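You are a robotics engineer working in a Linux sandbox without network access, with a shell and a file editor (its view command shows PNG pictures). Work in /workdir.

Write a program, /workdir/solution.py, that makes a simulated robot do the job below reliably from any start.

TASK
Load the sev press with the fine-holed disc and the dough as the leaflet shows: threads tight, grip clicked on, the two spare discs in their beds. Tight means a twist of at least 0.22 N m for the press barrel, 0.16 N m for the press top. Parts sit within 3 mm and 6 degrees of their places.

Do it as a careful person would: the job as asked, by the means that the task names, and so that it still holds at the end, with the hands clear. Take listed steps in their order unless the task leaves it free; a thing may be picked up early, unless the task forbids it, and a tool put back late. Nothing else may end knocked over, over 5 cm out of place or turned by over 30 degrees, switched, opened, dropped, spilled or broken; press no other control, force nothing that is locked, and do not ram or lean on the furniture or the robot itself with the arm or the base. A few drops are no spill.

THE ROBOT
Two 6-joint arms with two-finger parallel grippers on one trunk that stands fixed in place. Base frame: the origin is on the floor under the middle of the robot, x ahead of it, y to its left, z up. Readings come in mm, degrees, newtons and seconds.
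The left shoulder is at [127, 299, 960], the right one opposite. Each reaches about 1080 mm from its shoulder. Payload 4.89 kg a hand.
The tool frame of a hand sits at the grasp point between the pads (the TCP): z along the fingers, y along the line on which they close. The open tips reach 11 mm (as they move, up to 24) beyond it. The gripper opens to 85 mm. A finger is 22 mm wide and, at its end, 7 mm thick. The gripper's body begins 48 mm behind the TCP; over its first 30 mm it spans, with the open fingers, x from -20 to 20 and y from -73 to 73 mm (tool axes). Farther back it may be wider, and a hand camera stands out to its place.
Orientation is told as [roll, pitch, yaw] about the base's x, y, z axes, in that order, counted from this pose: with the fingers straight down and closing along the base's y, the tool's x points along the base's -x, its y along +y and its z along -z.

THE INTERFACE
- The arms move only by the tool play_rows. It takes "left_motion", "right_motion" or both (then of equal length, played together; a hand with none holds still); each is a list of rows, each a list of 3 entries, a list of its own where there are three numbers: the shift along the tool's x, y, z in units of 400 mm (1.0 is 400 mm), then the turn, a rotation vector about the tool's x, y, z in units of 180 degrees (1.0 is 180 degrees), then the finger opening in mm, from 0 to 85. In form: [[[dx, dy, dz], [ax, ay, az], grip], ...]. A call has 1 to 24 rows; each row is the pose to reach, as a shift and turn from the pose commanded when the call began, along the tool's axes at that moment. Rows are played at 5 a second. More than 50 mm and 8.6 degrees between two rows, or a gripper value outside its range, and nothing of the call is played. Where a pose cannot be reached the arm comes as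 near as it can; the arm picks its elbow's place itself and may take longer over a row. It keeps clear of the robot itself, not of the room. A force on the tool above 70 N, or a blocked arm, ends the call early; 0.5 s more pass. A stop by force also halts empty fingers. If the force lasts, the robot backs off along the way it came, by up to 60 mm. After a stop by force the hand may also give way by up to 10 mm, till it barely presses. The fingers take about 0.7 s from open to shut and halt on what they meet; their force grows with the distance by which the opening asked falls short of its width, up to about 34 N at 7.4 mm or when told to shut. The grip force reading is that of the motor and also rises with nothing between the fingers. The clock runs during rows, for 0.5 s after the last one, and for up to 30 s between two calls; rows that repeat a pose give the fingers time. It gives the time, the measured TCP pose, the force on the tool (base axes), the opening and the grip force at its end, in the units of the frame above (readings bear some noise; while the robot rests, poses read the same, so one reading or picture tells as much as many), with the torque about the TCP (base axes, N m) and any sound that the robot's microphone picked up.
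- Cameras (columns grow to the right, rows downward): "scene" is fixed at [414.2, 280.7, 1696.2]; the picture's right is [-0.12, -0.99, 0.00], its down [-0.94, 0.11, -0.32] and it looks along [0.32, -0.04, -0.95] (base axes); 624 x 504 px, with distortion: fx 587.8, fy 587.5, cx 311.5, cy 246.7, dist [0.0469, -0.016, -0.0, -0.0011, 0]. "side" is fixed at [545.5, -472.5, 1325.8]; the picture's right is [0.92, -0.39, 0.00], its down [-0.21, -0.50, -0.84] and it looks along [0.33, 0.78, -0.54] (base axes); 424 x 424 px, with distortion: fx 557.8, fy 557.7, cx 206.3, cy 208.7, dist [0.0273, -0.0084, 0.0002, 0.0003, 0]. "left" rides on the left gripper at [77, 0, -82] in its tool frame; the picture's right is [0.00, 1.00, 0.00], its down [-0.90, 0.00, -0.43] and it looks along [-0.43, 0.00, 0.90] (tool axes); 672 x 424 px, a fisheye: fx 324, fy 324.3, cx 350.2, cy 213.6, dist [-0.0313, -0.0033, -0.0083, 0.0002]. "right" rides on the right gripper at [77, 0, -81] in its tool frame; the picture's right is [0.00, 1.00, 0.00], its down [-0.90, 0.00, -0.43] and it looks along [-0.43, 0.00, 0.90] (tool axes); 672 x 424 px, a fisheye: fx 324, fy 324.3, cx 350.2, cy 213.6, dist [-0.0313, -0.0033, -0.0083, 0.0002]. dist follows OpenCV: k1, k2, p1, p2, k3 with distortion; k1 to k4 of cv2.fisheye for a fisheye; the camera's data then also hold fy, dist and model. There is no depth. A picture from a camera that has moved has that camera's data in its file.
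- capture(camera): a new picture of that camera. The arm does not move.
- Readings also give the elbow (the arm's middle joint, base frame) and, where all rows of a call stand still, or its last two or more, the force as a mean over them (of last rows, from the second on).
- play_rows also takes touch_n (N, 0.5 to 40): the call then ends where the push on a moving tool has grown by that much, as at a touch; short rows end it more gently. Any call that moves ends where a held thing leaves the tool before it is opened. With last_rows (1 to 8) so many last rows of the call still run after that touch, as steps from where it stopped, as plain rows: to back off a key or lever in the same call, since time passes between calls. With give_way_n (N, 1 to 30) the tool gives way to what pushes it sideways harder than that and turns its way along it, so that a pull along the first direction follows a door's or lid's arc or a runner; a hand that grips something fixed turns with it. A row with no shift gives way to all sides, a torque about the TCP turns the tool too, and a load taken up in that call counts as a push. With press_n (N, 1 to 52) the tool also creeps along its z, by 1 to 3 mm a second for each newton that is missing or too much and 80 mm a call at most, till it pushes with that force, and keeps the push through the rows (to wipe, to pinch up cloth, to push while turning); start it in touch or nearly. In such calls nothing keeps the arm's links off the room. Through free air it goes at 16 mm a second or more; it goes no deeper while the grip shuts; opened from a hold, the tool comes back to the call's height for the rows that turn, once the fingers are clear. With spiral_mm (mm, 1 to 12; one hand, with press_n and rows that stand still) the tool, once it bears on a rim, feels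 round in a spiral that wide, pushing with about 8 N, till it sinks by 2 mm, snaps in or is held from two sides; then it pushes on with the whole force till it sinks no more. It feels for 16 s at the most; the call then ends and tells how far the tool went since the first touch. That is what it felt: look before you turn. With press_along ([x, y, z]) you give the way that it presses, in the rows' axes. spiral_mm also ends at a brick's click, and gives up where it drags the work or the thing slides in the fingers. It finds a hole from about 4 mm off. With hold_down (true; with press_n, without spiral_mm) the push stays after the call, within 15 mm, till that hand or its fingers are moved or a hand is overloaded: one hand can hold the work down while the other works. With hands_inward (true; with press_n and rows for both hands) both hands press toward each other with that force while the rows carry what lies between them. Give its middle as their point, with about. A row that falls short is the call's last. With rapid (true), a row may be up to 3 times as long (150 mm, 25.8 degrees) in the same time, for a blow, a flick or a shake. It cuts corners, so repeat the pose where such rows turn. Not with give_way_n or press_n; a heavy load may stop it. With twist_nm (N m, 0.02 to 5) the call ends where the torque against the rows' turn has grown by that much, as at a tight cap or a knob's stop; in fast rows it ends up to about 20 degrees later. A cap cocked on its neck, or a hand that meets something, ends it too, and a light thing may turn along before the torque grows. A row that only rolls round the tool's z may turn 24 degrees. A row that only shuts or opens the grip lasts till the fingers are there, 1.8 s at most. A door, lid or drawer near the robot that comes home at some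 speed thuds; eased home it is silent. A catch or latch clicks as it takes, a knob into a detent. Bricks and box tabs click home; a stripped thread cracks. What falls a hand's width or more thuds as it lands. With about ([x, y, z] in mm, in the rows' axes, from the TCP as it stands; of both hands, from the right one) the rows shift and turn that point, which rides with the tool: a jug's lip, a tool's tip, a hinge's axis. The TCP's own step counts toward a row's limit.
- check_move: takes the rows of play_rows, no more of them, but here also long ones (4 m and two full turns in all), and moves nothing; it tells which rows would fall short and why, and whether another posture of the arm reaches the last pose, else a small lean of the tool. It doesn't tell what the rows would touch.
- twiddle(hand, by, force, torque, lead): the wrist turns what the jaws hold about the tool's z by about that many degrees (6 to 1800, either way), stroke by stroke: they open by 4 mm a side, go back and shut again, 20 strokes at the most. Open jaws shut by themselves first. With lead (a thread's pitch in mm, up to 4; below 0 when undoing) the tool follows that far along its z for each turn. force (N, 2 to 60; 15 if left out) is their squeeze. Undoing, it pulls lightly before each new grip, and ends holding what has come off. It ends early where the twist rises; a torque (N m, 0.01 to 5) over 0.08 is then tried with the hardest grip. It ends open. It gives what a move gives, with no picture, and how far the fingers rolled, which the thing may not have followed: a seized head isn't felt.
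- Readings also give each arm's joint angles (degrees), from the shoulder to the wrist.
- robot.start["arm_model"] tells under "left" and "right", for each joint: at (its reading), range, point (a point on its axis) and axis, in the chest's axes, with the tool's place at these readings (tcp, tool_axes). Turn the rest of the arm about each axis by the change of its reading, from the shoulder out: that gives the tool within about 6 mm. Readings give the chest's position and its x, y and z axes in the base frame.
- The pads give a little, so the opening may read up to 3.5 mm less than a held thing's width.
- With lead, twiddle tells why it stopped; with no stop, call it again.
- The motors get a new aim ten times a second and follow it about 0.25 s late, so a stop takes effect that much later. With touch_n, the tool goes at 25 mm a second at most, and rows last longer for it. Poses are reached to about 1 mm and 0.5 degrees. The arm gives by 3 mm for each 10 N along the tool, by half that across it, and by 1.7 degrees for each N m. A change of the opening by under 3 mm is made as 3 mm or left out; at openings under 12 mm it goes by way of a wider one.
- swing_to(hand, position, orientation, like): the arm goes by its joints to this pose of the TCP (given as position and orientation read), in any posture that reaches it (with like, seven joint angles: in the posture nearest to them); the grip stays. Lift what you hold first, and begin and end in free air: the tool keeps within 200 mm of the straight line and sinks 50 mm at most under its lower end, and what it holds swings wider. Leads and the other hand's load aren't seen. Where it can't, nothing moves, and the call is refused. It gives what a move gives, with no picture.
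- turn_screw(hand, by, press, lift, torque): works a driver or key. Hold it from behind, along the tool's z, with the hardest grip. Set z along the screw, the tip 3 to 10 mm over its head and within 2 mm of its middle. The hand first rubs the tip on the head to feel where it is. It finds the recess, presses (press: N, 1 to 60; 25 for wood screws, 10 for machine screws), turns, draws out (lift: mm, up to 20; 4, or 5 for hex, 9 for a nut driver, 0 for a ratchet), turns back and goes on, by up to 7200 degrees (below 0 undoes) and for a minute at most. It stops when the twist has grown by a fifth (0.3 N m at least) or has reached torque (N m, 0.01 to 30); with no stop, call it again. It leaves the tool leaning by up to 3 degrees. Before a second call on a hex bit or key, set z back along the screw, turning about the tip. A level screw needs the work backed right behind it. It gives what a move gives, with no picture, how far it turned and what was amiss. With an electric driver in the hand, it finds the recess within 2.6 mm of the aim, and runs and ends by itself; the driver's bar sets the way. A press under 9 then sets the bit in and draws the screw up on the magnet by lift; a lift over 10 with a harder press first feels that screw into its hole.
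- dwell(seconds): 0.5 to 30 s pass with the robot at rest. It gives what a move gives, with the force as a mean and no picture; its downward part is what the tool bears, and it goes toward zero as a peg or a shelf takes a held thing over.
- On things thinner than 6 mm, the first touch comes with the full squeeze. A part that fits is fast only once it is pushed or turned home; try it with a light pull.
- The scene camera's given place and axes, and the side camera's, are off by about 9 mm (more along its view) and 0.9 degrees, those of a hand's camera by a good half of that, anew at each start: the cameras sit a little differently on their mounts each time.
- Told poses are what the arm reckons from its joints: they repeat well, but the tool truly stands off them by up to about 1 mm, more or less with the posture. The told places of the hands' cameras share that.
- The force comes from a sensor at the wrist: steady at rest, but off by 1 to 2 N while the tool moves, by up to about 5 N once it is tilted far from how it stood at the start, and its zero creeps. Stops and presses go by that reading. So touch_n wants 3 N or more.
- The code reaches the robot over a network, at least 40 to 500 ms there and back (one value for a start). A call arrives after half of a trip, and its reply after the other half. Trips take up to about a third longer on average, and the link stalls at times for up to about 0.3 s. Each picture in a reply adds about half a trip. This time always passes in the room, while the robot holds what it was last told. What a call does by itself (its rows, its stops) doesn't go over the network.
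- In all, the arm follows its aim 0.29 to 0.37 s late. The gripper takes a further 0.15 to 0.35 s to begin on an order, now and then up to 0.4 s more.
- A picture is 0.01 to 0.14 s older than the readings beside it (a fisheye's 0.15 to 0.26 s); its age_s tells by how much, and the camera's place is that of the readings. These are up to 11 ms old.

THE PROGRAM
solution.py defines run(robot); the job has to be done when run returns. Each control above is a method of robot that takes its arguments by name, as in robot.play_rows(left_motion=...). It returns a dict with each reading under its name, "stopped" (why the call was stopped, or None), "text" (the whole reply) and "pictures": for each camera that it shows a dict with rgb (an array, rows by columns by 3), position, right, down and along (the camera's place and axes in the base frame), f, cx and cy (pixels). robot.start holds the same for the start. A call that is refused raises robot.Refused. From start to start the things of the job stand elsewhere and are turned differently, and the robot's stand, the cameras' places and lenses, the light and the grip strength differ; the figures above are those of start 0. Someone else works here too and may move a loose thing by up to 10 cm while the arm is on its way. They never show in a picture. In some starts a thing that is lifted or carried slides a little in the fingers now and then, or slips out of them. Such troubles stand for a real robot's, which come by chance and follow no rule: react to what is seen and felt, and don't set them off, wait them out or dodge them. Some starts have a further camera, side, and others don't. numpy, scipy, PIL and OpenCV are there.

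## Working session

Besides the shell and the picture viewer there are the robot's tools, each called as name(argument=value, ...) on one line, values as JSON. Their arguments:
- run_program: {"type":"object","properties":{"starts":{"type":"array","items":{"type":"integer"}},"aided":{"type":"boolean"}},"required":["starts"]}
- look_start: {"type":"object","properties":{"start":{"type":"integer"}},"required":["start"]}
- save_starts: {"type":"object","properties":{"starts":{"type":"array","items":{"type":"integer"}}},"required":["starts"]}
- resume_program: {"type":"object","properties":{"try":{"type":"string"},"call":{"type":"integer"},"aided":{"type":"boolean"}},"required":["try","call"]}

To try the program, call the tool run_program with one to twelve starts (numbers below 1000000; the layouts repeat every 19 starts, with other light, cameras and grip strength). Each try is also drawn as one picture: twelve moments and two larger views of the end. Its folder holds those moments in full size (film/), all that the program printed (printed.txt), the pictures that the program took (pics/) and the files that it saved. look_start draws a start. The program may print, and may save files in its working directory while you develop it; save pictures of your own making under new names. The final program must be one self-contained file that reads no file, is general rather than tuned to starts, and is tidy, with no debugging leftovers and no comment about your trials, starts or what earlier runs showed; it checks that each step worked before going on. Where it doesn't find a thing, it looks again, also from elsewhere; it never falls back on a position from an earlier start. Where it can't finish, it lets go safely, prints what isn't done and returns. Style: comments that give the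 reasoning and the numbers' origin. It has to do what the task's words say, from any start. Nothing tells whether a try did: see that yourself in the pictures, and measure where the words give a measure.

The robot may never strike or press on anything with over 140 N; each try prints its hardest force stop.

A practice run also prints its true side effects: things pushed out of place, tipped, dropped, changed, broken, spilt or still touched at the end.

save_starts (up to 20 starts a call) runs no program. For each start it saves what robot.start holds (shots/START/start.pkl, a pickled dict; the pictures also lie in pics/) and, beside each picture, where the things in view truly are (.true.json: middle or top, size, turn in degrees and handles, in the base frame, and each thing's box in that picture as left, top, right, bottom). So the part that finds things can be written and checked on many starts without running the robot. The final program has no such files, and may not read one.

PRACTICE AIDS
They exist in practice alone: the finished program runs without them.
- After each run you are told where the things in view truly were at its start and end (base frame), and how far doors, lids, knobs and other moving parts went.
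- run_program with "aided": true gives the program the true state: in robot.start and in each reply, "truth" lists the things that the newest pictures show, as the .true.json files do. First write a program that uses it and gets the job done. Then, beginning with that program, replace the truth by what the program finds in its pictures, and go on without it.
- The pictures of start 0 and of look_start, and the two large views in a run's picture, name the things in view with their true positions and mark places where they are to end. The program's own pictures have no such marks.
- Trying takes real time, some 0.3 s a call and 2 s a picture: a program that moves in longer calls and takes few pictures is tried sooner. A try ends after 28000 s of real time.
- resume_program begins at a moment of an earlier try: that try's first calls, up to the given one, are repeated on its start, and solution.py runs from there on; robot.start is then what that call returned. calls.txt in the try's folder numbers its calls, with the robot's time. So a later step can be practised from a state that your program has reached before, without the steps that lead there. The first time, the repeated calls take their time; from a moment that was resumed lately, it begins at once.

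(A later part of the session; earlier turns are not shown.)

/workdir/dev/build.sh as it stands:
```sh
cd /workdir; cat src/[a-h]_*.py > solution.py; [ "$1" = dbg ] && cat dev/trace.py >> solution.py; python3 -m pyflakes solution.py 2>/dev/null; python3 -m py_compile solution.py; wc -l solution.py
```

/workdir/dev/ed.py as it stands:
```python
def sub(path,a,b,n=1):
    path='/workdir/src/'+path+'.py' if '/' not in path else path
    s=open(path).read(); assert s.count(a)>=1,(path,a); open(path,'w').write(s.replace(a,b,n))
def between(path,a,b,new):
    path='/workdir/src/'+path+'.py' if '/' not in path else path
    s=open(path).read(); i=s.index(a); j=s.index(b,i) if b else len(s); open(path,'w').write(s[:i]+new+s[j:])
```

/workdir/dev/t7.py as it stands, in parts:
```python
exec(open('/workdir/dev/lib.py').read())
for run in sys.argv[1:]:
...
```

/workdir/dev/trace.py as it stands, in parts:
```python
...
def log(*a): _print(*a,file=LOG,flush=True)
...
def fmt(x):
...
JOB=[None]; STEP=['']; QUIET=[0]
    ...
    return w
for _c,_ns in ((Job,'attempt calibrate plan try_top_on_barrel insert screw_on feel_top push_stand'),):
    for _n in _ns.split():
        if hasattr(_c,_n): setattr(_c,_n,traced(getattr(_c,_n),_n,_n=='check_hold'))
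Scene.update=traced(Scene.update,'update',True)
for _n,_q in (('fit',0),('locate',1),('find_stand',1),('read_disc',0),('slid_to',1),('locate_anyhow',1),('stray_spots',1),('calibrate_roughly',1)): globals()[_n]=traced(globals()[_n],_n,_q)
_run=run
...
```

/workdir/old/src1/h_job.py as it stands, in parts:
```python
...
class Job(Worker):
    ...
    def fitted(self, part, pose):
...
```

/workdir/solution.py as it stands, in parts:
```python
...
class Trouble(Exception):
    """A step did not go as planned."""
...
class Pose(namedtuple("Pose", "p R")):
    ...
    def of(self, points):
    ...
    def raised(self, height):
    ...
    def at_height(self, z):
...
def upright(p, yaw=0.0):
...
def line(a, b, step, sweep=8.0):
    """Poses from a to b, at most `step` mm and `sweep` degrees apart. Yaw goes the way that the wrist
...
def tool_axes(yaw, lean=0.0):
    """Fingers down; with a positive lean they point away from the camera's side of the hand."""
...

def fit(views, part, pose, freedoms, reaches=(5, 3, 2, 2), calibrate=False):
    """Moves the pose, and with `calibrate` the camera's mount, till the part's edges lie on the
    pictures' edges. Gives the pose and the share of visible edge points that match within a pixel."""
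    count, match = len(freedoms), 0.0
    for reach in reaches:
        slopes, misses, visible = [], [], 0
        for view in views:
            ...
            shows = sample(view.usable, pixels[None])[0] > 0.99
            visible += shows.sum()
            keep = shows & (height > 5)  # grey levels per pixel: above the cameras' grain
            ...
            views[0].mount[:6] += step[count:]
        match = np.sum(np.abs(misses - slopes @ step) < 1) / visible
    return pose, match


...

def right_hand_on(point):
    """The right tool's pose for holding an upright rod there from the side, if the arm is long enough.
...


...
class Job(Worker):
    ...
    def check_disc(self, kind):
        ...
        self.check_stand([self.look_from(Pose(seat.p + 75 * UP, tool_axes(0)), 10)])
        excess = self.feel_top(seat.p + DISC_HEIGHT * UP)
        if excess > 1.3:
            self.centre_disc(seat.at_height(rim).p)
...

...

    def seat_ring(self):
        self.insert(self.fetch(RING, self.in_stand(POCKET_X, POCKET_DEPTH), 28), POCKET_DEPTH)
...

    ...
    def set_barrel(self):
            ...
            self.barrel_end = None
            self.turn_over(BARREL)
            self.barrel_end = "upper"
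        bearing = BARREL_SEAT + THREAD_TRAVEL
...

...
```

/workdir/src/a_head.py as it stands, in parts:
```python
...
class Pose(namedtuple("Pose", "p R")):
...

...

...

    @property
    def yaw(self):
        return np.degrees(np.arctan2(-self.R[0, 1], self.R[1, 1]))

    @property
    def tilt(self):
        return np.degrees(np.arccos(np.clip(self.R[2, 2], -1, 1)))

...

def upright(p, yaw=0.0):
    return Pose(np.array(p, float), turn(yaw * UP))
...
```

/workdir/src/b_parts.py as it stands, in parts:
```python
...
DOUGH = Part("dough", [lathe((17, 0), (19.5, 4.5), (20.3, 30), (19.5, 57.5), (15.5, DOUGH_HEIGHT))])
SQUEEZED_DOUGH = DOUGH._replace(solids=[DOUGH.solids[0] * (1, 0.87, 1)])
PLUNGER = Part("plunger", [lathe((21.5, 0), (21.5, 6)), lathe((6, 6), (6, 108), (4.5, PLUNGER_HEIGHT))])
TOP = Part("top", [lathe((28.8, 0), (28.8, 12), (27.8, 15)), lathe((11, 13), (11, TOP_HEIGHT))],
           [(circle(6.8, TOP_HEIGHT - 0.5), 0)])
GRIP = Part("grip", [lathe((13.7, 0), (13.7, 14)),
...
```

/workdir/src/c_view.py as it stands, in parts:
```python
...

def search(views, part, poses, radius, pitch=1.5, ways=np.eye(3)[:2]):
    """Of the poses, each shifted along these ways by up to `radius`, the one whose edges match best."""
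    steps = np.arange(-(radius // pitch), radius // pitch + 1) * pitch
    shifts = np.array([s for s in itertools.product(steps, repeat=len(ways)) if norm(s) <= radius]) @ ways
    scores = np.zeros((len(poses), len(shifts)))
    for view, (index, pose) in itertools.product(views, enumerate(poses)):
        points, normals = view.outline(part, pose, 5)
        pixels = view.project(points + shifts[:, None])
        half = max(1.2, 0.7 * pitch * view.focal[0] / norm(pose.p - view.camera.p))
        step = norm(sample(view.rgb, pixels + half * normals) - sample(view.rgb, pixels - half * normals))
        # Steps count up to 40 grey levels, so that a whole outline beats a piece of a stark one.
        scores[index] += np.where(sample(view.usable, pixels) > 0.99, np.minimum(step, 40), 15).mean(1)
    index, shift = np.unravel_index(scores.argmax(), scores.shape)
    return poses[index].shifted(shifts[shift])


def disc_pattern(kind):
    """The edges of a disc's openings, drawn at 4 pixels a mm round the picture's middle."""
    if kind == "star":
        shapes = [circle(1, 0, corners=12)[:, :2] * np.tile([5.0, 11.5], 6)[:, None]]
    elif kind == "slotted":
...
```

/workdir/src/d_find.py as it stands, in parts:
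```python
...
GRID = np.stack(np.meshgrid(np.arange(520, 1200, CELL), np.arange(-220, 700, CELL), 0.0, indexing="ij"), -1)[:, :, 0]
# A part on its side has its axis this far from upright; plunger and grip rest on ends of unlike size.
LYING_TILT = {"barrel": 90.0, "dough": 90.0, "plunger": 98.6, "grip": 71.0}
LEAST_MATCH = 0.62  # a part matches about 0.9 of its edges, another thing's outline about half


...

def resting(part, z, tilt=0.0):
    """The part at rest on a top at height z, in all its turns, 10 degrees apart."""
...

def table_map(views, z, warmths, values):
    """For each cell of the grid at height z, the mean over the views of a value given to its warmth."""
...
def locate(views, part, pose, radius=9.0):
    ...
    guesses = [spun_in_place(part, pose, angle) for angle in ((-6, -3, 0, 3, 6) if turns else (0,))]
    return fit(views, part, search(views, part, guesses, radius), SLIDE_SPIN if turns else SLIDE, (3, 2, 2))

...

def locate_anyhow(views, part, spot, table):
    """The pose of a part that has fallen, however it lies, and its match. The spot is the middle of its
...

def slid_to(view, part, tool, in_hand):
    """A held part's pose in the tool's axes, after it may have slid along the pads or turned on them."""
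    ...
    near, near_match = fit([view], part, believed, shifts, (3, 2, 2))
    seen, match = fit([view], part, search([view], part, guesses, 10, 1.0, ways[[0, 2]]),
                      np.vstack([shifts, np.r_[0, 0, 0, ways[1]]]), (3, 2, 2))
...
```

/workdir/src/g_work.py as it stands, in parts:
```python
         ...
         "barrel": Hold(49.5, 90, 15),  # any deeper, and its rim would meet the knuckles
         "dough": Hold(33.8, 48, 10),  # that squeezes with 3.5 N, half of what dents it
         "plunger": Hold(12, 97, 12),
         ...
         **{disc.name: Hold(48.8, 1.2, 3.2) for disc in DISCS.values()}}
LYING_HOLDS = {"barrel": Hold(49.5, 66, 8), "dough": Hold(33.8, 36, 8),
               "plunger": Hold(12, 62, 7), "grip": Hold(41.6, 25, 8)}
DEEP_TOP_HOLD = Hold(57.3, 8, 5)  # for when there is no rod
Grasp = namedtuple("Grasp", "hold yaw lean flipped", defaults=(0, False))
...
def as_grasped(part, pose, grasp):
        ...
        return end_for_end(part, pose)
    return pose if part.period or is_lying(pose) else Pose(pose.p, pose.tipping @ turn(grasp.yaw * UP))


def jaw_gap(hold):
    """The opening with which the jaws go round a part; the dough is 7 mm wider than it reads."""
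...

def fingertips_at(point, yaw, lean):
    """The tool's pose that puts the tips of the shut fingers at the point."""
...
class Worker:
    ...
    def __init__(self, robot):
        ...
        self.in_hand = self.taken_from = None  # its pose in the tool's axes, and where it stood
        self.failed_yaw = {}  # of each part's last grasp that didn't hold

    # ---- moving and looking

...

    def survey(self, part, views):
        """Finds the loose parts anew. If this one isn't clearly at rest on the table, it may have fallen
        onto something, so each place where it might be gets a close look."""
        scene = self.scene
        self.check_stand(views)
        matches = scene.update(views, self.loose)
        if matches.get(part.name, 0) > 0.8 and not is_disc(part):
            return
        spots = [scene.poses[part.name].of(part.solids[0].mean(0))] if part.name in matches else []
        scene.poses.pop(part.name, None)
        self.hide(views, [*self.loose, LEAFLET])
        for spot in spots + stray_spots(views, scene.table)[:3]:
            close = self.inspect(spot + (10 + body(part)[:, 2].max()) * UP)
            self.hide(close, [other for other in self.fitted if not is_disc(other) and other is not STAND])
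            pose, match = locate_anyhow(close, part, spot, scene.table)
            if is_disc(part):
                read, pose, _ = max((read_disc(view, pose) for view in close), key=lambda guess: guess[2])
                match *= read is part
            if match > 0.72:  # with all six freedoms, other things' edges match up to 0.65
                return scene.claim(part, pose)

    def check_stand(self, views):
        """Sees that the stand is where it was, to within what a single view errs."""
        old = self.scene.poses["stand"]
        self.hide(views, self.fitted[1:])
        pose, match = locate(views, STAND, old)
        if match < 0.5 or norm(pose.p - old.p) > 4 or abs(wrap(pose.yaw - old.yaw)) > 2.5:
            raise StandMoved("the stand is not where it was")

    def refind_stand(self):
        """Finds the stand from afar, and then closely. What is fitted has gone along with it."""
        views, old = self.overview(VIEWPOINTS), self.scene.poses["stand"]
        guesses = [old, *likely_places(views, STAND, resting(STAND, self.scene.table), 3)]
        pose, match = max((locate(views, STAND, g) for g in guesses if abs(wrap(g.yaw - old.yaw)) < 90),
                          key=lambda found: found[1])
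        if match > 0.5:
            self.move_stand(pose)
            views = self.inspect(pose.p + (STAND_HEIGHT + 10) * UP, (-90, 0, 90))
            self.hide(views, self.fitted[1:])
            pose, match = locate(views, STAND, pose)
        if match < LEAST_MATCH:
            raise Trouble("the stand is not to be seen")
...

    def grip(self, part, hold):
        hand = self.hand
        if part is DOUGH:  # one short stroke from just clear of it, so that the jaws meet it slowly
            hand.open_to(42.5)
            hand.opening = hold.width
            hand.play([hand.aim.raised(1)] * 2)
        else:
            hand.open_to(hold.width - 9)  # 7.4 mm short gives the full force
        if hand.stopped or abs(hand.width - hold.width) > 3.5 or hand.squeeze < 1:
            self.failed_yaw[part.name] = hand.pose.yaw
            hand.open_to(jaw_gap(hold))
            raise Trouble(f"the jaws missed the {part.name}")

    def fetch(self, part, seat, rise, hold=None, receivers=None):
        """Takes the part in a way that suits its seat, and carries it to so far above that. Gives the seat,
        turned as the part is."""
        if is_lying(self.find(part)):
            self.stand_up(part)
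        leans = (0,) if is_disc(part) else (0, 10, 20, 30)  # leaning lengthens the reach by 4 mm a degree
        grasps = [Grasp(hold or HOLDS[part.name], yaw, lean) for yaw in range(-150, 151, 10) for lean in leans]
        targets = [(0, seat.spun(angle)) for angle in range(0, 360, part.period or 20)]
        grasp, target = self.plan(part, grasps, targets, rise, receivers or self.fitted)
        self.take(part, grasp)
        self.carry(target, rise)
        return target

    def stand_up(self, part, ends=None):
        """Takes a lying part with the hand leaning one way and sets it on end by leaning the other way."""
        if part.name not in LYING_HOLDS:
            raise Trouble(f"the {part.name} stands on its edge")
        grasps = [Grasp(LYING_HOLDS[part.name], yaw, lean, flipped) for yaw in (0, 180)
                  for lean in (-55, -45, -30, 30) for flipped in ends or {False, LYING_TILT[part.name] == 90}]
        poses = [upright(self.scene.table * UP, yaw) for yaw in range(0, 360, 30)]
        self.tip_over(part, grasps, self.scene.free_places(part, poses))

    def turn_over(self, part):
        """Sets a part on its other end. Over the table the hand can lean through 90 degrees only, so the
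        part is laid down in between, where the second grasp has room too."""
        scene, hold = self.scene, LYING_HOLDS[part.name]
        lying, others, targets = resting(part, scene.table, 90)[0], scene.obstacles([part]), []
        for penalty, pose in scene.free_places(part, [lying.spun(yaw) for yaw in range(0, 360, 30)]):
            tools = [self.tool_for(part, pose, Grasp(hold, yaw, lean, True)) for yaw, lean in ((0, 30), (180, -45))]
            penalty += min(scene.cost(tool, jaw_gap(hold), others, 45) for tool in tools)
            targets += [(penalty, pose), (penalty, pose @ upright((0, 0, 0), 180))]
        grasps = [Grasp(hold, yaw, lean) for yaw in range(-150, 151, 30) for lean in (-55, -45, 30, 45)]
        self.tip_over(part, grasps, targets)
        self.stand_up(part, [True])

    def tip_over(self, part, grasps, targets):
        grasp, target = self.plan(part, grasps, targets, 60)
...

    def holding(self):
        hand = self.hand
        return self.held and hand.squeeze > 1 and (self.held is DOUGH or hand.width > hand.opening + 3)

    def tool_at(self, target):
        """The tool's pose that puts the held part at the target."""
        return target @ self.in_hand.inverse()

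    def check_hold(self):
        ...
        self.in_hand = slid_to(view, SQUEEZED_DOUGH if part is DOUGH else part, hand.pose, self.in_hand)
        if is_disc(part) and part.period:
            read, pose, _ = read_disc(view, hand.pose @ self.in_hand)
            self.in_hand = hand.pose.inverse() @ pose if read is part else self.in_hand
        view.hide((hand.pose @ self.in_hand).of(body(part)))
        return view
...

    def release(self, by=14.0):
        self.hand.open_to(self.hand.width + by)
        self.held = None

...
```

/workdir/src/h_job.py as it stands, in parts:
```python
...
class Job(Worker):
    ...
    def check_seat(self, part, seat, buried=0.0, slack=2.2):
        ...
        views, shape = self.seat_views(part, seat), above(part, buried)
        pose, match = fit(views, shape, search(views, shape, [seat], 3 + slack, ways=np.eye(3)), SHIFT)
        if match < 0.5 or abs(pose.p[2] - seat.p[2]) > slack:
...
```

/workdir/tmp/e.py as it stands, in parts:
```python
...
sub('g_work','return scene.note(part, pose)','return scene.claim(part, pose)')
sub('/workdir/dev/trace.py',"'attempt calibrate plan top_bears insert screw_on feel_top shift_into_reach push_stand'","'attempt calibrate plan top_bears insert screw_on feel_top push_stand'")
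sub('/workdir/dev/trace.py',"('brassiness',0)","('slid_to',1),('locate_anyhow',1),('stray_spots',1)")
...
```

```bash
cd /workdir && for s in 20 25; do python3 dev/lg.py 053_start$s "slotted" | grep -E "TRUE|read_disc|plan|SLID|DROP|release|grip|settle|PRINT" | cut -c1-170 | head -24; echo; done
```

```text
 > plan slotted disc [31] [2] 22 [2] -> (G(10,0,0) <[829.5 226.5 769.7] y-91.0 t0.0>)
 > read_disc <[694.2 238.8 759.7] y-89.0 t0.0> -> (slotted disc <[694.2 238.8 759.7] y-90.0 t0.0> 0.82) 0.1s
[76] open_to<grip [694.5 239.4 778.8] [-0.2 -0.1 10.] F [0.7 -0.2 0.2] T -0.01 w 48.0 30.2 
 TRUE slotted disc [829.0, 226.0, 793.0] -91.0 0 [792.0, 795.0]
 > read_disc <[829.1 225.9 791.5] y-91.0 t0.1> -> (slotted disc <[829.1 225.9 791.5] y-84.0 t0.1> 0.43) 0.1s
[82] settle<lay_disc [829.6 226.2 790.3] [-0.1 0.1 1.9] F [0.3 -0.4 -0.3] T 0.01 w 48.0 30.6 
[83] open_to<release [829.5 226.2 790.3] [-0.1 0.1 1.9] F [0.5 -0.3 -0.2] T 0.0 w 51.2 0.1 
 TRUE slotted disc [829.0, 226.0, 765.0] -99.0 0 [764.0, 766.0]
 > read_disc <[829.4 225.8 763.7] y-91.0 t0.0> -> (slotted disc <[829.4 225.8 763.7] y-99.0 t0.0> 0.90) 0.1s
 > read_disc <[829.6 225.9 763.7] y-91.0 t0.0> -> (slotted disc <[829.6 225.9 763.7] y-98.0 t0.0> 0.90) 0.1s
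 > read_disc <[829.7 225.8 763.7] y-91.0 t0.0> -> (slotted disc <[829.7 225.8 763.7] y-98.0 t0.0> 0.89) 0.1s

 > plan slotted disc [31] [2] 22 [2] -> (G(0,0,0) <[880.1 173. 769.6] y-80.3 t0.0>)
 > read_disc <[702.3 283.7 759.6] y-80.0 t0.0> -> (slotted disc <[702.3 283.7 759.6] y-81.0 t0.0> 0.78) 0.1s
[71] open_to<grip [702.1 283.6 778.9] [0.1 -0.1 0.1] F [-0.4 0.2 -0.4] T -0.01 w 48.4 28.2 
 DROP slotted disc <[702.3 283.8 781.3] y-81.0 t0.0>
PRINT slotted disc into its bed: the hand did not arrive (dropped)
[76] open_to<release [702.1 283.8 800.6] [0.1 -0.1 0.1] F [-0.3 0.2 -0.6] T -0.01 w 53.9 0.1 
PRINT slotted disc into its bed: the slotted disc is not in its place
 > update [4] [8] -> grip 1.00 top 0.99 dough 0.99 barrel 0.94 fine-ho 0.94 slotted 0.92 plunger 0.89 ring 0.88 8.3s
 grip <[683.1 13. 739.6] y-0.0 t0.0>
 > read_disc <[702.2 283.9 759.6] y-155.2 t0.0> -> (slotted disc <[702.2 283.9 759.6] y-78.2 t0.0> 0.94) 0.1s
 > read_disc <[702.2 283.9 759.6] y-155.2 t0.0> -> (slotted disc <[702.2 283.9 759.6] y-78.2 t0.0> 0.91) 0.1s
 > plan slotted disc [31] [2] 22 [2] -> (G(20,0,0) <[880.1 173. 769.6] y-80.3 t0.0>)
 > read_disc <[702. 283.7 759.6] y-78.2 t0.0> -> (slotted disc <[702. 283.7 759.6] y-77.2 t0.0> 0.76) 0.1s
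[111] open_to<grip [702.5 283.8 778.4] [0.3 -0.2 20.1] F [-0.1 0.3 -0.2] T -0.02 w 48.4 28.1 
 TRUE slotted disc [881.0, 174.0, 794.0] -82.0 0 [792.0, 795.0]
 > read_disc <[879.8 173.4 791.7] y-80.2 t0.1> -> (slotted disc <[879.8 173.4 791.7] y-73.2 t0.1> 0.40) 0.1s
[117] settle<lay_disc [880.6 173.3 790.6] [0.1 -0.3 9.8] F [-0.6 0. -0.2] T 0.02 w 48.4 28.2 
[118] open_to<release [880.5 173.3 790.5] [0.1 -0.3 9.8] F [-0.1 0.1 0.] T 0.01 w 52.1 0.1 
 TRUE slotted disc [881.0, 173.0, 765.0] -90.0 0 [764.0, 766.0]
 > read_disc <[880.6 173.4 763.6] y-80.3 t0.0> -> (slotted disc <[880.6 173.4 763.6] y-90.3 t0.0> 0.86) 0.1s
 > read_disc <[880.8 173.1 763.6] y-80.3 t0.0> -> (slotted disc <[880.8 173.1 763.6] y-89.3 t0.0> 0.87) 0.1s
 > read_disc <[880.8 173.1 763.6] y-80.3 t0.0> -> (slotted disc <[880.8 173.1 763.6] y-89.3 t0.0> 0.86) 0.1s
```

```bash
cd /workdir && cat > /tmp/p1.py <<'EOF'
import sys; sys.path.insert(0,'/workdir/dev')
from ed import *
# --- upside-down poses
between('a_head','    @property\n    def tipping','def upright','''    @property
    def tipping(self):
        """The least turn that takes the vertical to the line of the z axis."""
        return turn(wrap(self.tilt, 180) * unit(np.cross(UP, self.R[:, 2])))


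''')
sub('b_parts','(1, 0.87, 1)','(1, 0.92, 1)')
sub('b_parts','[(circle(6.8, TOP_HEIGHT - 0.5), 0)])','[(circle(6.8, TOP_HEIGHT - 0.5), 0), (circle(25.5, 0), 0)])')

between('d_find','# A part on its side','LEAST_MATCH','''# A part on its side has its axis this far from upright; plunger and grip rest on ends of unlike size.
LYING_TILT = {"barrel": 90.0, "dough": 90.0, "plunger": 98.6, "grip": 71.0}
ENDS_ALIKE = ("barrel", "dough")
''')
between('d_find','def resting','def table_map','''def set_on(part, axes, z):
    """The part's pose with these axes and its lowest point at height z."""
    return Pose((z - (body(part) @ axes[2]).min() + DISC_HEIGHT * is_disc(part)) * UP, axes)  # a disc is its upper face


def resting(part, z, tilt=0.0):
    """The part at rest on a top at height z, in all its turns, 10 degrees apart."""
    period = part.period if tilt % 180 == 0 else 180 if part.name in ENDS_ALIKE else 360
    return [set_on(part, turn(vec(0, tilt, 0)), z).spun(yaw) for yaw in range(0, period or 1, 10)]


''')
between('d_find','def locate_anyhow','def slid_to','''def fallen_poses(views, part, spot, levels):
    """(match, pose), best first, for a part that has come to rest within 50 mm of the spot, however it
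    lies, with its lowest point at one of these heights."""
    found = []
    for tilt in range(0, 61 if is_disc(part) else 91 if part.name in ENDS_ALIKE else 181, 15):
        turns = itertools.product(np.linspace(0, 360, int(20 * np.sin(np.radians(tilt))) + 1, endpoint=False),
                                  (0, 20, 40) if part is RING else (0,))
        axes = [turn(yaw * UP) @ turn(vec(0, tilt, 0)) @ turn(spin * UP) for yaw, spin in turns]
        poses = [set_on(part, R, z) for R in axes for z in levels]
        poses = [pose.shifted((spot - middle(part, pose)) * (1, 1, 0)) for pose in poses]
        guesses = itertools.islice(search(views, part, poses, 50, 4.0), 4)
        found += [fit(views, part, guess, np.eye(6), (8, 5, 3, 2, 2))[::-1] for guess in guesses]
    for match, pose in sorted(found, key=lambda candidate: -candidate[0]):
        if part.name in ENDS_ALIKE and pose.tilt > 90:
            pose = end_for_end(part, pose)
        # What seems to stand or lie plainly on a top is set on it exactly, if that matches as well.
        tilt = min((0, 180, LYING_TILT.get(part.name, 90)), key=lambda tilt: abs(tilt - pose.tilt))
        axes = turn((pose.heading if tilt % 180 else pose.yaw) * UP) @ turn(vec(0, tilt, 0))
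        plain = min((set_on(part, axes, z) for z in levels), key=lambda plain: abs(plain.p[2] - pose.p[2]))
        plain, plain_match = fit(views, part, plain.shifted(pose.p * (1, 1, 0)), SLIDE_SPIN)
        if plain_match > match - 0.12:
            pose = plain
        elif is_lying(pose):
            pose = Pose(pose.p, turn(pose.heading * UP) @ turn(vec(0, pose.tilt, 0)))
        yield match, pose


''')
between('c_view','def search','def disc_pattern','''def search(views, part, poses, radius, pitch=1.5, ways=np.eye(3)[:2]):
    """The poses, each shifted along these ways by up to `radius`: first the one whose edges match best,
    then the best elsewhere, and so on."""
    steps = np.arange(-(radius // pitch), radius // pitch + 1) * pitch
    shifts = np.array([s for s in itertools.product(steps, repeat=len(ways)) if norm(s) <= radius]) @ ways
    scores = np.zeros((len(poses), len(shifts)))
    for view, (index, pose) in itertools.product(views, enumerate(poses)):
        half = max(1.2, 0.7 * pitch * view.focal[0] / norm(pose.p - view.camera.p))
        points, normals = view.outline(part, pose, max(5, 2 * half))
        pixels = view.project(points + shifts[:, None])
        step = norm(sample(view.rgb, pixels + half * normals) - sample(view.rgb, pixels - half * normals))
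        # Steps count up to 40 grey levels, so that a whole outline beats a piece of a stark one.
        scores[index] += np.where(sample(view.usable, pixels) > 0.99, np.minimum(step, 40), 15).mean(1)
    while scores.any():
        index, shift = np.unravel_index(scores.argmax(), scores.shape)
        yield poses[index].shifted(shifts[shift])
        scores[:, norm(shifts - shifts[shift]) < 15] = 0


''')
sub('d_find','search(views, part, guesses, radius), SLIDE_SPIN','next(search(views, part, guesses, radius)), SLIDE_SPIN')
sub('d_find','search([view], part, guesses, 10, 1.0, ways[[0, 2]]),','next(search([view], part, guesses, 10, 1.0, ways[[0, 2]])),')
sub('h_job','search(views, shape, [seat], 3 + slack, ways=np.eye(3)), SHIFT','next(search(views, shape, [seat], 3 + slack, ways=np.eye(3))), SHIFT')
EOF
python3 /tmp/p1.py; grep -n "search(\|resting(\|LYING_TILT" src/*.py
```

```text
src/c_view.py:149:def search(views, part, poses, radius, pitch=1.5, ways=np.eye(3)[:2]):
src/d_find.py:6:LYING_TILT = {"barrel": 90.0, "dough": 90.0, "plunger": 98.6, "grip": 71.0}
src/d_find.py:38:def resting(part, z, tilt=0.0):
src/d_find.py:89:    return fit(views, part, next(search(views, part, guesses, radius)), SLIDE_SPIN if turns else SLIDE, (3, 2, 2))
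src/d_find.py:115:        guesses = itertools.islice(search(views, part, poses, 50, 4.0), 4)
src/d_find.py:121:        tilt = min((0, 180, LYING_TILT.get(part.name, 90)), key=lambda tilt: abs(tilt - pose.tilt))
src/d_find.py:138:    seen, match = fit([view], part, next(search([view], part, guesses, 10, 1.0, ways[[0, 2]])),
src/d_find.py:151:    for guess in likely_places(views, STAND, resting(STAND, TABLE_HEIGHT), 4):
src/d_find.py:182:    for guess in likely_places(views, part, resting(part, z, tilt), 14):
src/f_scene.py:89:            for tilt in {0.0, LYING_TILT.get(part.name, 0.0)}:
src/g_work.py:161:        guesses = [old, *likely_places(views, STAND, resting(STAND, self.scene.table), 3)]
src/g_work.py:281:                  for lean in (-55, -45, -30, 30) for flipped in ends or {False, LYING_TILT[part.name] == 90}]
src/g_work.py:289:        lying, others, targets = resting(part, scene.table, 90)[0], scene.obstacles([part]), []
src/h_job.py:58:        pose, match = fit(views, shape, next(search(views, shape, [seat], 3 + slack, ways=np.eye(3))), SHIFT)
```

```bash
cd /workdir && cat > /tmp/p2.py <<'EOF'
import sys; sys.path.insert(0,'/workdir/dev')
from ed import *
sub('c_view','reaches=(5, 3, 2, 2), calibrate=False):','reaches=(5, 3, 2, 2), calibrate=False, least_shown=0.0):')
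sub('c_view','''Gives the pose and the share of visible edge points that match within a pixel."""''','''Gives the pose and the share of visible edge points that match within a pixel.
    Of all the points, the share `least_shown` counts as visible in any case."""''')
sub('c_view','slopes, misses, visible = [], [], 0','slopes, misses, visible, total = [], [], 0, 0')
sub('c_view','visible += shows.sum()','visible, total = visible + shows.sum(), total + len(shows)')
sub('c_view','< 1) / visible','< 1) / max(visible, least_shown * total)')
sub('d_find','(8, 5, 3, 2, 2))[::-1] for guess','(8, 5, 3, 2, 2), least_shown=0.5)[::-1] for guess')
sub('d_find','(1, 1, 0)), SLIDE_SPIN)\n        if plain','(1, 1, 0)), SLIDE_SPIN, least_shown=0.5)\n        if plain')

sub('g_work','''Hold(33.8, 48, 10),  # that squeezes with 3.5 N, half of what dents it''','''Hold(37.4, 48, 10),  # 3 mm short of its width; see `pinch`''')
between('g_work','LYING_HOLDS =','DEEP_TOP_HOLD','''LYING_HOLDS = {"barrel": Hold(49.5, 66, 8), "dough": Hold(37.4, 33, 8), "plunger": Hold(12, 62, 7),
               "top": Hold(57.3, 7, 8), "grip": Hold(41.6, 25, 8)}
''')
between('g_work','    return pose if part.period or is_lying(pose) else','def fingertips_at','''    if part.period or is_lying(pose):
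        return pose
    return Pose(pose.p, pose.tipping @ (tool_axes(grasp.yaw) if pose.tilt > 90 else turn(grasp.yaw * UP)))


def jaw_gap(hold):
    """The opening with which the jaws go round a part; more round the soft dough and the thin rod."""
    return hold.width + (14 if hold.width > 40 else 22)


''')
sub('g_work','''        self.failed_yaw = {}  # of each part's last grasp that didn't hold
''','''        self.failed_yaw = {}  # of each part's last grasp that didn't hold
        self.left_hand_at = {}  # where each part was when it last left the hand
''')
between('g_work','    def survey','    def check_stand','''    def survey(self, part, views):
        """Finds the loose parts anew. This one may have fallen and lie anyhow, so each place where it
        might be gets a close look, till one leaves no doubt."""
        scene = self.scene
        self.check_stand(views)
        spots = [middle(part, scene.poses.pop(part.name))] if part.name in scene.update(views, self.loose) else []
        if part.name in self.left_hand_at:
            spots.append(self.left_hand_at[part.name])
        self.hide(views, [*self.loose, LEAFLET])
        if part in (TOP, GRIP):
            spots += [middle(part, pose) for _, _, pose in sightings(views, part, scene.table, 180)][:2]
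        spots += stray_spots(views, scene.table)[:3]
        best, looked_at = 0.7, []  # with all six freedoms, other things' edges match up to 0.65
        for spot in spots:
            if best < 0.82 and can_reach(spot) and all(norm((spot - other)[:2]) > 25 for other in looked_at):
                looked_at.append(spot)
                match, pose = self.look_closely(part, spot)
                if match > best:
                    best = match
                    scene.claim(part, pose)

    def look_closely(self, part, spot):
        """The best match and pose of the part near a spot."""
        scene, points = self.scene, self.scene.obstacles([part])
        levels = list(scene.table + vec(0, BOARD_HEIGHT, POST_HEIGHT, STAND_HEIGHT))
        highest = points[norm((points - spot)[:, :2]) < 45, 2].max(initial=levels[-1])
        levels += [highest] * int(highest > levels[-1] + 5)
        views = self.inspect(vec(*spot[:2], highest + body(part)[:, 2].max() + 10), (-80, 0, 80))
        self.hide(views, [other for other in self.loose + self.fitted[1:] if other is not part and not is_disc(other)])
        for match, pose in itertools.takewhile(lambda found: found[0] > 0.6, fallen_poses(views, part, spot, levels)):
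            if not is_disc(part):
                return match, pose
            read, pose, likeness = max((read_disc(view, pose) for view in views), key=lambda guess: guess[2])
            if read is part and likeness > 0.3:
                return match, pose
        return 0.0, None

''')
sub('g_work','if part in (TOP, GRIP):','if part is TOP or part is GRIP:')
sub('f_scene','def right_hand_on','''def can_reach(point):
    """Whether the left hand gets there, leaning as far as it does for a grasp."""
    x, y, _ = point - SHOULDER
    return stretch(Pose(point, tool_axes(np.degrees(np.arctan2(y, x)), 30))) < FULL_STRETCH


def right_hand_on''')
between('g_work','    def grip(self','    def fetch','''    def grip(self, part, hold):
        hand = self.hand
        if part is DOUGH:
            firm = any(self.pinch(hold.width) for _ in range(3))
        else:
            hand.open_to(hold.width - 9)  # 7.4 mm short gives the full force
            firm = not hand.stopped and abs(hand.width - hold.width) < 3.5 and hand.squeeze > 1
        if not firm:
            self.failed_yaw[part.name] = hand.pose.yaw
            hand.open_to(jaw_gap(hold))
            raise Trouble(f"the jaws did not get hold of the {part.name}")

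    def pinch(self, opening):
        """Closes lightly on the dough and tells whether that will bear its weight, which takes 1.3 N.
        Jaws that meet something may drive 7.4 mm past the opening asked for a moment, and the dough
        dents at 30 mm; so they can't be asked for less, though they land up to a mm off."""
        hand, squeezes = self.hand, []
        hand.open_to(opening + 10)
        hand.opening = opening
        for _ in range(8):  # the jaws are at rest after three of these; each reading errs by 0.35 N
            hand.play([hand.aim])
            squeezes.append(hand.squeeze)
        return np.mean(squeezes[3:]) > 1.35 and np.ptp(squeezes[3:]) < 2

''')
sub('g_work','''        if is_lying(self.find(part)):
            self.stand_up(part)
        leans''','''        if self.find(part).tilt > 135:
            self.lay_down(part)
            self.scene.poses.pop(part.name)  # it settles on its side in its own way
        if is_lying(self.find(part)):
            self.stand_up(part)
        if self.find(part).tilt > 60:
            raise Trouble(f"the {part.name} is upside down")
        leans''')
between('g_work','    def stand_up','    def tip_over','''    def stand_up(self, part, ends=None):
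        """Takes a lying part with the hand leaning one way and sets it on end by leaning the other way."""
        grasps = [Grasp(lying_hold(part), yaw, lean, flipped) for yaw in (0, 180)
                  for lean in (-60, -55, -45, -30, 30) for flipped in ends or {False, part.name in ENDS_ALIKE}]
        poses = [upright(self.scene.table * UP, yaw) for yaw in range(0, 360, 30)]
        self.tip_over(part, grasps, self.scene.free_places(part, poses))

    def lay_down(self, part):
        """The first half of turning a part over, since near the table the hand can lean through 90
        degrees only. The part is laid where the grasp for the second half has room too."""
        scene, hold, flipped = self.scene, lying_hold(part), part.name in ENDS_ALIKE
        lying, others, targets = resting(part, scene.table, 90)[0], scene.obstacles([part]), []
        second = [Grasp(hold, yaw + 180 * flipped, lean, flipped) for yaw, lean in ((180, 30), (0, -50))]
        for penalty, pose in scene.free_places(part, [lying.spun(yaw) for yaw in range(0, 360, 30)]):
            penalty += min(scene.cost(self.tool_for(part, pose, grasp), jaw_gap(hold), others, 45) for grasp in second)
            targets += [(penalty, pose), (penalty, pose @ upright((0, 0, 0), 180))]
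        grasps = [Grasp(hold, yaw, lean) for yaw in range(-150, 151, 30) for lean in (-60, -55, -45, 30, 45)]
        self.tip_over(part, grasps, targets)

''')
sub('g_work','def jaw_gap','''def lying_hold(part):
    if part.name not in LYING_HOLDS:
        raise Trouble(f"the {part.name} cannot be set upright")
    return LYING_HOLDS[part.name]


def jaw_gap''')
between('g_work','    def holding','    def tool_at','''    def holding(self):
        hand = self.hand
        if self.held is DOUGH:
            return hand.squeeze > 0.4
        return self.held and hand.squeeze > 1 and hand.width > hand.opening + 3

''')
between('g_work','        if is_disc(part) and part.period:\n            read, pose, _ = read_disc(view, hand.pose @','        view.hide((hand.pose','')
sub('g_work','''    def release(self, by=14.0):
''','''    def release(self, by=14.0):
        self.left_hand_at[self.held.name] = middle(self.held, self.hand.pose @ self.in_hand)
''')
sub('h_job','''            self.turn_over(BARREL)
''','''            self.lay_down(BARREL)
            self.stand_up(BARREL, [True])
''')
between('h_job','            self.feel_top(seat.p + DISC_HEIGHT * UP)\n            hand.play([hand.aim] * 4','    def seat_ring','''            tool = Pose(seat.p + (DISC_HEIGHT + tip_reach(25)) * UP, tool_axes(0))
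            hand.open_to(25)  # as far out on the face as the tips fit
            hand.settle(tool.raised(4))
            hand.lower_to(tool.p[2] - 3)
            hand.play([hand.aim] * 4, press_n=5)
            hand.move(hand.aim.spun(-error), sweep=2, press_n=5)
            hand.lift(25)

''')
EOF
python3 /tmp/p2.py; sed -i 's/left_hand_at/let_go_at/g' src/g_work.py; sh dev/build.sh dbg; python3 -c "import ast;ast.parse(open('/workdir/solution.py').read())"
for r in runs/0{19,27,51,52,53}_*; do grep -A14 "travel<carry.*STOP" $r/log.txt | grep -E "STOP|TRUE" | cut -c1-110 | sed "s|^|${r#runs/} |"; done
```

```text
1755 solution.py
027_start30 [77] travel<carry [857.9 219.6 813.9] [  0.    0.3 -28.2] F [-0.1 -0.9 -0.1] T -0.01 w 37.1 0.1  STOP stopped 
027_start30       TRUE slotted disc [811.0, 234.0, 769.0] -118.0 0 [768.0, 770.0]
052_start22 [324] travel<carry [ 897.5  294.8 1001.1] [0.2 0.  0.9] F [0.  0.2 0. ] T -0.01 w 3.2 0.0 HEARD thud STOP stop
052_start22       TRUE plunger [902.0, 358.0, 795.0] 75.0 0 [740.0, 850.0]
052_start30 [104] travel<carry [820.7 340.7 818.2] [ -0.1  -0.1 -29.8] F [-0.8 -0.3 -1.1] T 0.0 w 47.3 0.0  STOP stopped i
052_start30       TRUE six-sided ring [756.0, 347.0, 749.0] -93.0 0 [740.0, 758.0]
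052_start31 [148] travel<carry [750.  499.7 857.4] [ -0.2 -21.6  15.4] F [ 0.1  1.  -1.1] T -0.08 w 40.5 0.0  STOP stopped
052_start31       TRUE press barrel [773.0, 508.0, 765.0] 87.0 90 [734.0, 797.0]
052_start31 [226] travel<carry [781.5 507.4 862.3] [ -0.2   9.4 -30.4] F [ 0.4 -0.9  1.4] T 0.03 w 38.1 0.0  STOP stopped 
052_start31 [275] travel<carry [875.1 470.4 882.5] [  0.3   0.2 140. ] F [-0.4 -0.4 -0.2] T 0.0 w 48.3 0.0 HEARD thud STOP
052_start31       TRUE press top [869.0, 472.0, 753.0] 97.0 0 [740.0, 766.0]
053_start20 [131] travel<carry [702.4 351.9 818.9] [ 0.   0.3 -3.9] F [ 1.3  0.  -0.9] T -0.01 w 47.2 0.0  STOP stopped in
053_start20       TRUE six-sided ring [685.0, 348.0, 749.0] -123.0 0 [740.0, 758.0]
053_start23 [114] travel<carry [711.8 224.  809.9] [ 1.  11.1 12.7] F [-1.1  0.7  0.5] T 0.02 w 40.0 0.0  STOP stopped in 
053_start25 [439] travel<carry [797.1 127.8 825. ] [ 0.   0.  -0.1] F [-0.3  0.2 -0.7] T -0.01 w 34.4 0.0  STOP stopped in
```

```bash
cd /workdir && cat > /tmp/p3.py <<'EOF'
import sys; sys.path.insert(0,'/workdir/dev')
from ed import *
sub('g_work','''        hand = self.hand
        load = self.in_hand.of(body(self.held)) if self.held else None
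        stopped = hand.play(self.scene.route(hand.pose, goal, max(hand.width, hand.opening), load))
''','''        hand, start = self.hand, self.hand.pose
        load = self.in_hand.of(body(self.held)) if self.held else None
        stopped = hand.play(self.scene.route(start, goal, max(hand.width, hand.opening), load))
        way = (hand.pose.p - start.p) * (1, 1, 0)
        self.overrun = unit(way) * min(norm(way), 45 if stopped else 0)  # a stop comes 0.3 s late
''')
sub('g_work','''last left the hand
''','''last left the hand
        self.overrun = np.zeros(3)  # how far the hand went on after what stopped it
''')
sub('g_work','self.hand.pose @ self.in_hand)\n        self.hand.open_to','self.hand.pose @ self.in_hand) - self.overrun\n        self.hand.open_to')
sub('/workdir/dev/trace.py',"('locate_anyhow',1),","")
sub('/workdir/dev/trace.py',"feel_top push_stand'","feel_top push_stand look_closely pinch'")
sub('/workdir/dev/trace.py',"_n=='check_hold'","_n=='look_closely'")
sub('/workdir/dev/ev.py',"locate_anyhow","look_closely")
EOF
python3 /tmp/p3.py
cat > dev/drop.py <<'EOF'

# ======== practice only: lets go of parts at random points of a carry
RNG=np.random.default_rng(); DROPS={}; P_DROP=0.6; N_DROP=1; TIP=[0]
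_play=Hand.play
def play(self,poses,**o):
    J=JOB[0]; who=sys._getframe(2).f_code.co_name
    if J and J.held and who=='carry' and len(poses)>5 and DROPS.get((STEP[0],J.held.name),0)<N_DROP and RNG.random()<P_DROP*(0.5 if 'barrel into' in STEP[0] else 1) and (N_DROP==1 or sys._getframe(3).f_code.co_name=='fetch'):
        DROPS[STEP[0],J.held.name]=DROPS.get((STEP[0],J.held.name),0)+1
        k=RNG.integers(1,len(poses)-3); first=max(0,k-15)
        if first: _play(self,poses[:first])
        if TIP[0]:
            _play(self,poses[first:k]); _play(self,line(self.aim,self.aim.at_height(860)@Pose(np.zeros(3),turn(vec(0,TIP[0],0))),20)[1:])
            poses=[self.aim]*30; first=0;k=1
        rows=self.rows(poses[first:k+4]); at=poses[k]@J.in_hand
        for r in rows[k-first:]: r[2]=self.width+12
        self.read(self.robot.play_rows(left_motion=rows))
        log('   DROP',J.held.name,fmt(at))
        self.open_to(self.opening)
        self.stopped='dropped'; return self.stopped
    return _play(self,poses,**o)
Hand.play=play
EOF
cat > dev/z1.py <<'EOF'

P_DROP=1; N_DROP=9
def _run(robot):
    job=Job(robot); JOB[0]=job
    job.right.move(Pose(vec(480, -330, 1080), tool_axes(0)), step=40)
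    steps=job.steps(); job.attempt(steps[0])
    job.scene.poses['ring0']=job.in_stand(POCKET_X,POCKET_DEPTH)
    for part,h,n in ((DISCS['star'],0,3),(DISCS['slotted'],0,3),(GRIP,163,4),(TOP,150,3),(DOUGH,100,3),(PLUNGER,110,3)):
        for i in range(n):
            STEP[0]=part.name; log('=====',part.name,i)
            globals()['P_DROP']=i<n-1
            TIP[0]=70 if part.name in('top',) else 25 if part.name in('dough','plunger') else 0
            if is_disc(part):
                k=part.name.split()[0]
                job.goes_well(part.name,lambda:job.lay_disc(k))
                if job.goes_well(part.name,lambda:job.check_disc(k)): break
            elif job.goes_well(part.name,lambda:job.fetch(part,job.in_stand(POCKET_X,POCKET_DEPTH).raised(h),28)):
                log('PRINT FETCHED: fetched'); job.let_go()
    job.overview(VIEWPOINTS)
EOF
sh dev/build.sh dbg; cat dev/drop.py dev/z1.py >> solution.py
```

```text
1758 solution.py
```

run_program(starts=[21,24], aided=true)

```text
start 21: the program ran to its end; ended at 1445 s after 699 calls; force stops 0; side effects: none; picture: runs/059_start21/film.png
truly, at the start (base frame, mm): sev press stand middle [831.0, 284.0, 754.0], turned -73.0 degrees; six-sided ring middle [693.0, 368.0, 749.0], turned 1.0 degrees; fine-holed disc middle [693.0, 203.0, 761.0], turned -79.0 degrees; potato dough roll middle [891.0, 128.0, 770.0], turned -94.0 degrees; plunger middle [872.0, 476.0, 795.0], turned 61.0 degrees; star disc middle [708.0, 127.0, 761.0], turned -79.0 degrees; slotted disc middle [678.0, 280.0, 761.0], turned -79.0 degrees; press barrel middle [668.0, 486.0, 765.0], turned 109.0 degrees; press top middle [783.0, 461.0, 753.0], turned -30.0 degrees; wooden palm grip middle [717.0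, -7.0, 759.0], turned -122.0 degrees; folded blue t-shirt middle [825.0, -178.0, 771.0], turned -89.0 degrees; folded blue t-shirt middle [823.0, -175.0, 750.0], turned -91.0 degrees; disc board middle [693.0, 203.0, 750.0], turned -79.0 degrees; steel saucer middle [857.0, 50.0, 745.0], turned 180.0 degrees
truly, at the end (base frame, mm): sev press stand middle [831.0, 284.0, 754.0], turned -73.0 degrees; six-sided ring middle [692.0, 367.0, 749.0], turned 1.0 degrees; fine-holed disc middle [693.0, 203.0, 761.0], turned -79.0 degrees; potato dough roll middle [891.0, 129.0, 770.0], turned -92.0 degrees; plunger middle [727.0, 444.0, 755.0], turned 91.0 degrees; star disc middle [834.0, 278.0, 765.0], turned -73.0 degrees; slotted disc middle [731.0, 269.0, 741.0], turned -73.0 degrees; press barrel middle [662.0, 488.0, 765.0], turned -158.0 degrees; press top middle [708.0, 409.0, 763.0], turned -66.0 degrees; wooden palm grip middle [819.0, 11.0, 762.0], turned -79.0 degrees; sev press leaflet middle [1079.0, 239.0, 873.0], turned -90.0 degrees; disc board middle [693.0, 203.0, 750.0], turned -79.0 degrees

start 24: the program ran to its end; ended at 1068 s after 480 calls; force stops 0; side effects: none; picture: runs/059_start24/film.png
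truly, at the start (base frame, mm): sev press stand middle [864.0, 233.0, 754.0], turned -100.0 degrees; six-sided ring middle [727.0, 374.0, 749.0], turned -38.0 degrees; fine-holed disc middle [750.0, 190.0, 761.0], turned -90.0 degrees; potato dough roll middle [972.0, 155.0, 770.0], turned 102.0 degrees; plunger middle [925.0, 431.0, 795.0], turned 21.0 degrees; star disc middle [749.0, 112.0, 761.0], turned -90.0 degrees; slotted disc middle [750.0, 268.0, 761.0], turned -90.0 degrees; press barrel middle [723.0, 462.0, 792.0], turned 166.0 degrees; press top middle [820.0, 403.0, 753.0], turned 97.0 degrees; wooden palm grip middle [812.0, 41.0, 759.0], turned -86.0 degrees
truly, at the end (base frame, mm): sev press stand middle [864.0, 233.0, 754.0], turned -100.0 degrees; six-sided ring middle [709.0, 376.0, 749.0], turned -43.0 degrees; fine-holed disc middle [750.0, 190.0, 761.0], turned -90.0 degrees; potato dough roll middle [972.0, 155.0, 770.0], turned 102.0 degrees; plunger middle [774.0, 494.0, 746.0], turned 150.0 degrees; star disc middle [746.0, 110.0, 761.0], turned -91.0 degrees; slotted disc middle [750.0, 268.0, 761.0], turned -90.0 degrees; press barrel middle [721.0, 463.0, 792.0], turned 166.0 degrees; press top middle [804.0, 359.0, 753.0], turned 80.0 degrees; wooden palm grip middle [845.0, 104.0, 759.0], turned 45.0 degrees; sev press leaflet middle [1120.0, 234.0, 873.0], turned -92.0 degrees; disc board middle [750.0, 190.0, 750.0], turned -90.0 degrees
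```

```bash
cd /workdir; python3 dev/ev.py 059_start21 059_start24
```

```text
# 059_start21
==  star disc 0
  46 DROP star disc <[771.1 202.1 790.7] y-15.8 t0.0>
  51 TRUE star disc [765, 197, 741] -76.0 0 [740, 742]
==  star disc 1
  77 > look_closely star disc [765.5 198. 741.1] -> (0.96 <[765.7 197.6 738.7] y-15.7 t0.0>) 1.4s
  86 ! the jaws did not get hold of the star disc
==  slotted disc 0
  140 DROP slotted disc <[728. 262.6 790.7] y-77.2 t0.0>
  145 TRUE slotted disc [734, 261, 741] -76.0 0 [740, 742]
==  slotted disc 1
  171 > look_closely slotted disc [733.6 261.7 741.1] -> (0.90 <[734.2 261.6 738.7] y-76.3 t0.0>) 1.6s
  181 DROP slotted disc <[733.9 261.6 790.7] y-75.3 t0.0>
==  slotted disc 2
  212 > look_closely slotted disc [733.7 261.4 741.1] -> (0.93 <[734. 261.4 738.7] y-75.4 t0.0>) 1.6s
  222 ! the hand did not arrive (stopped in row 4 (left hand): the h
  226 TRUE slotted disc [731, 269, 741] -73.0 0 [740, 742]
==  grip 0
  240 DROP grip <[717.5 -7.3 823.4] y-40.0 t0.0>
==  grip 1
  265 > look_closely grip [717.6 -7.4 897.1] -> (0.00 None) 4.8s
  288 > look_closely grip [717.6 -7.4 897.1] -> (0.00 None) 4.3s
  288 ! the grip is not to be seen
==  grip 2
  312 > look_closely grip [717.6 -7.4 897.1] -> (0.00 None) 4.5s
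  335 > look_closely grip [717.6 -7.4 897.1] -> (0.00 None) 4.6s
  335 ! the grip is not to be seen
==  grip 3
  358 > look_closely grip [717.6 -7.4 897.1] -> (0.00 None) 4.5s
  367 > look_closely grip [679.8 242.3 757.7] -> (0.00 None) 5.0s
  376 > look_closely grip [1003.8 107.7 783.4] -> (0.00 None) 4.7s
  398 > look_closely grip [682.1 452.1 757.9] -> (0.00 None) 6.9s
  407 > look_closely grip [717.6 -7.4 897.1] -> (0.00 None) 5.8s
  407 ! the grip is not to be seen
==  top 0
  418 DROP top <[761.3 469.3 827.1] y-20.2 t47.9>
==  top 1
  442 > look_closely top [731.8 484.1 751.7] -> (0.94 <[732.2 484.1 738.7] y0.5 t0.0>) 9.9s
  453 DROP top <[737.7 430.3 872.2] y15.8 t49.0>
==  top 2
  477 > look_closely top [708.7 407.7 751.7] -> (0.96 <[706.7 405.3 749.2] y71.2 t21.9>) 8.6s
  488 ! fetched
==  dough 0
  528 ! the jaws did not get hold of the dough
==  dough 1
  562 ! the jaws did not get hold of the dough
==  dough 2
  596 ! the jaws did not get hold of the dough
==  plunger 0
  607 DROP plunger <[806.6 430.3 760.3] y2.4 t24.9>
==  plunger 1
  630 > look_closely plunger [810.2 430.6 793.7] -> (0.92 <[810.2 430.6 738.7] y-1.8 t0.0>) 7.9s
  641 DROP plunger <[763.6 430.7 761.2] y0.0 t25.0>
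==  plunger 2
  665 > look_closely plunger [787. 430.6 811.4] -> (0.00 None) 7.6s
  687 > look_closely plunger [787. 430.6 811.4] -> (0.00 None) 6.4s
  687 ! the plunger is not to be seen
# 059_start24
==  star disc 0
   ! there is no room to take the star disc
==  star disc 1
   ! there is no room to take the star disc
==  star disc 2
   ! there is no room to take the star disc
==  slotted disc 0
   ! there is no room to take the slotted disc
==  slotted disc 1
   ! there is no room to take the slotted disc
==  slotted disc 2
   ! there is no room to take the slotted disc
==  grip 0
  103 DROP grip <[836.5 141.2 1010.7] y-8.1 t0.0>
==  grip 1
  126 > look_closely grip [844.1 173.3 1029.8] -> (0.67 <[863.2 160.3 761.7] y164.7 t71.0>) 4.9s
  148 > look_closely grip [844.4 103.2 757.9] -> (0.97 <[838.5 120.2 751.7] y-70.0 t71.0>) 4.8s
  148 ! there is no room to take the grip
==  grip 2
   ! there is no room to take the grip
==  grip 3
   ! there is no room to take the grip
==  top 0
  160 DROP top <[822.8 380.9 891.] y-38.6 t33.9>
==  top 1
  184 > look_closely top [813.5 407.3 901.7] -> (0.00 None) 7.9s
  193 > look_closely top [755.9 416.3 767.] -> (0.71 <[755.9 421.1 764.7] y50.0 t180.0>) 7.7s
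  230 > look_closely top [832. 404.1 768.5] -> (0.78 <[833.2 417.2 767.5] y-90.2 t90.0>) 8.3s
  258 DROP top <[833. 374.7 894.6] y33.4 t30.0>
==  top 2
  281 > look_closely top [825.9 421.5 906.1] -> (0.00 None) 6.5s
  290 > look_closely top [665.3 333.5 765.] -> (0.78 <[672.9 336.2 767.2] y56.8 t162.6>) 8.1s
  325 > look_closely top [784.2 332.4 768.3] -> (0.78 <[806.6 358.4 764.7] y0.9 t180.0>) 7.9s
  334 > look_closely top [806.4 358.6 751.7] -> (0.76 <[806.7 358.4 764.7] y-6.5 t180.0>) 5.7s
  334 ! the top is upside down
==  dough 0
   ! there is no room to take the dough
==  dough 1
   ! there is no room to take the dough
==  dough 2
   ! there is no room to take the dough
==  plunger 0
  345 DROP plunger <[886.2 384.9 834.3] y-0.0 t10.5>
==  plunger 1
  368 > look_closely plunger [913.2 426.1 888.5] -> (0.00 None) 8.5s
  377 > look_closely plunger [799.1 536.3 752.6] -> (0.67 <[799.7 539.7 760.9] y-120.4 t98.6>) 8.9s
  398 > look_closely plunger [913.2 426.1 888.5] -> (0.00 None) 8.4s
  407 > look_closely plunger [799.6 537.1 753.5] -> (0.00 None) 8.2s
  407 ! the plunger is not to be seen
==  plunger 2
  429 > look_closely plunger [913.2 426.1 888.5] -> (0.00 None) 6.9s
  438 > look_closely plunger [799.1 536.4 752.2] -> (0.63 <[800.1 540.2 760.9] y-120.7 t98.6>) 6.6s
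  459 > look_closely plunger [913.2 426.1 888.5] -> (0.00 None) 7.9s
  468 > look_closely plunger [800.2 536.9 753.7] -> (0.69 <[799.8 539.8 760.9] y-120.6 t98.6>) 9.6s
  468 ! the plunger is not to be seen
```

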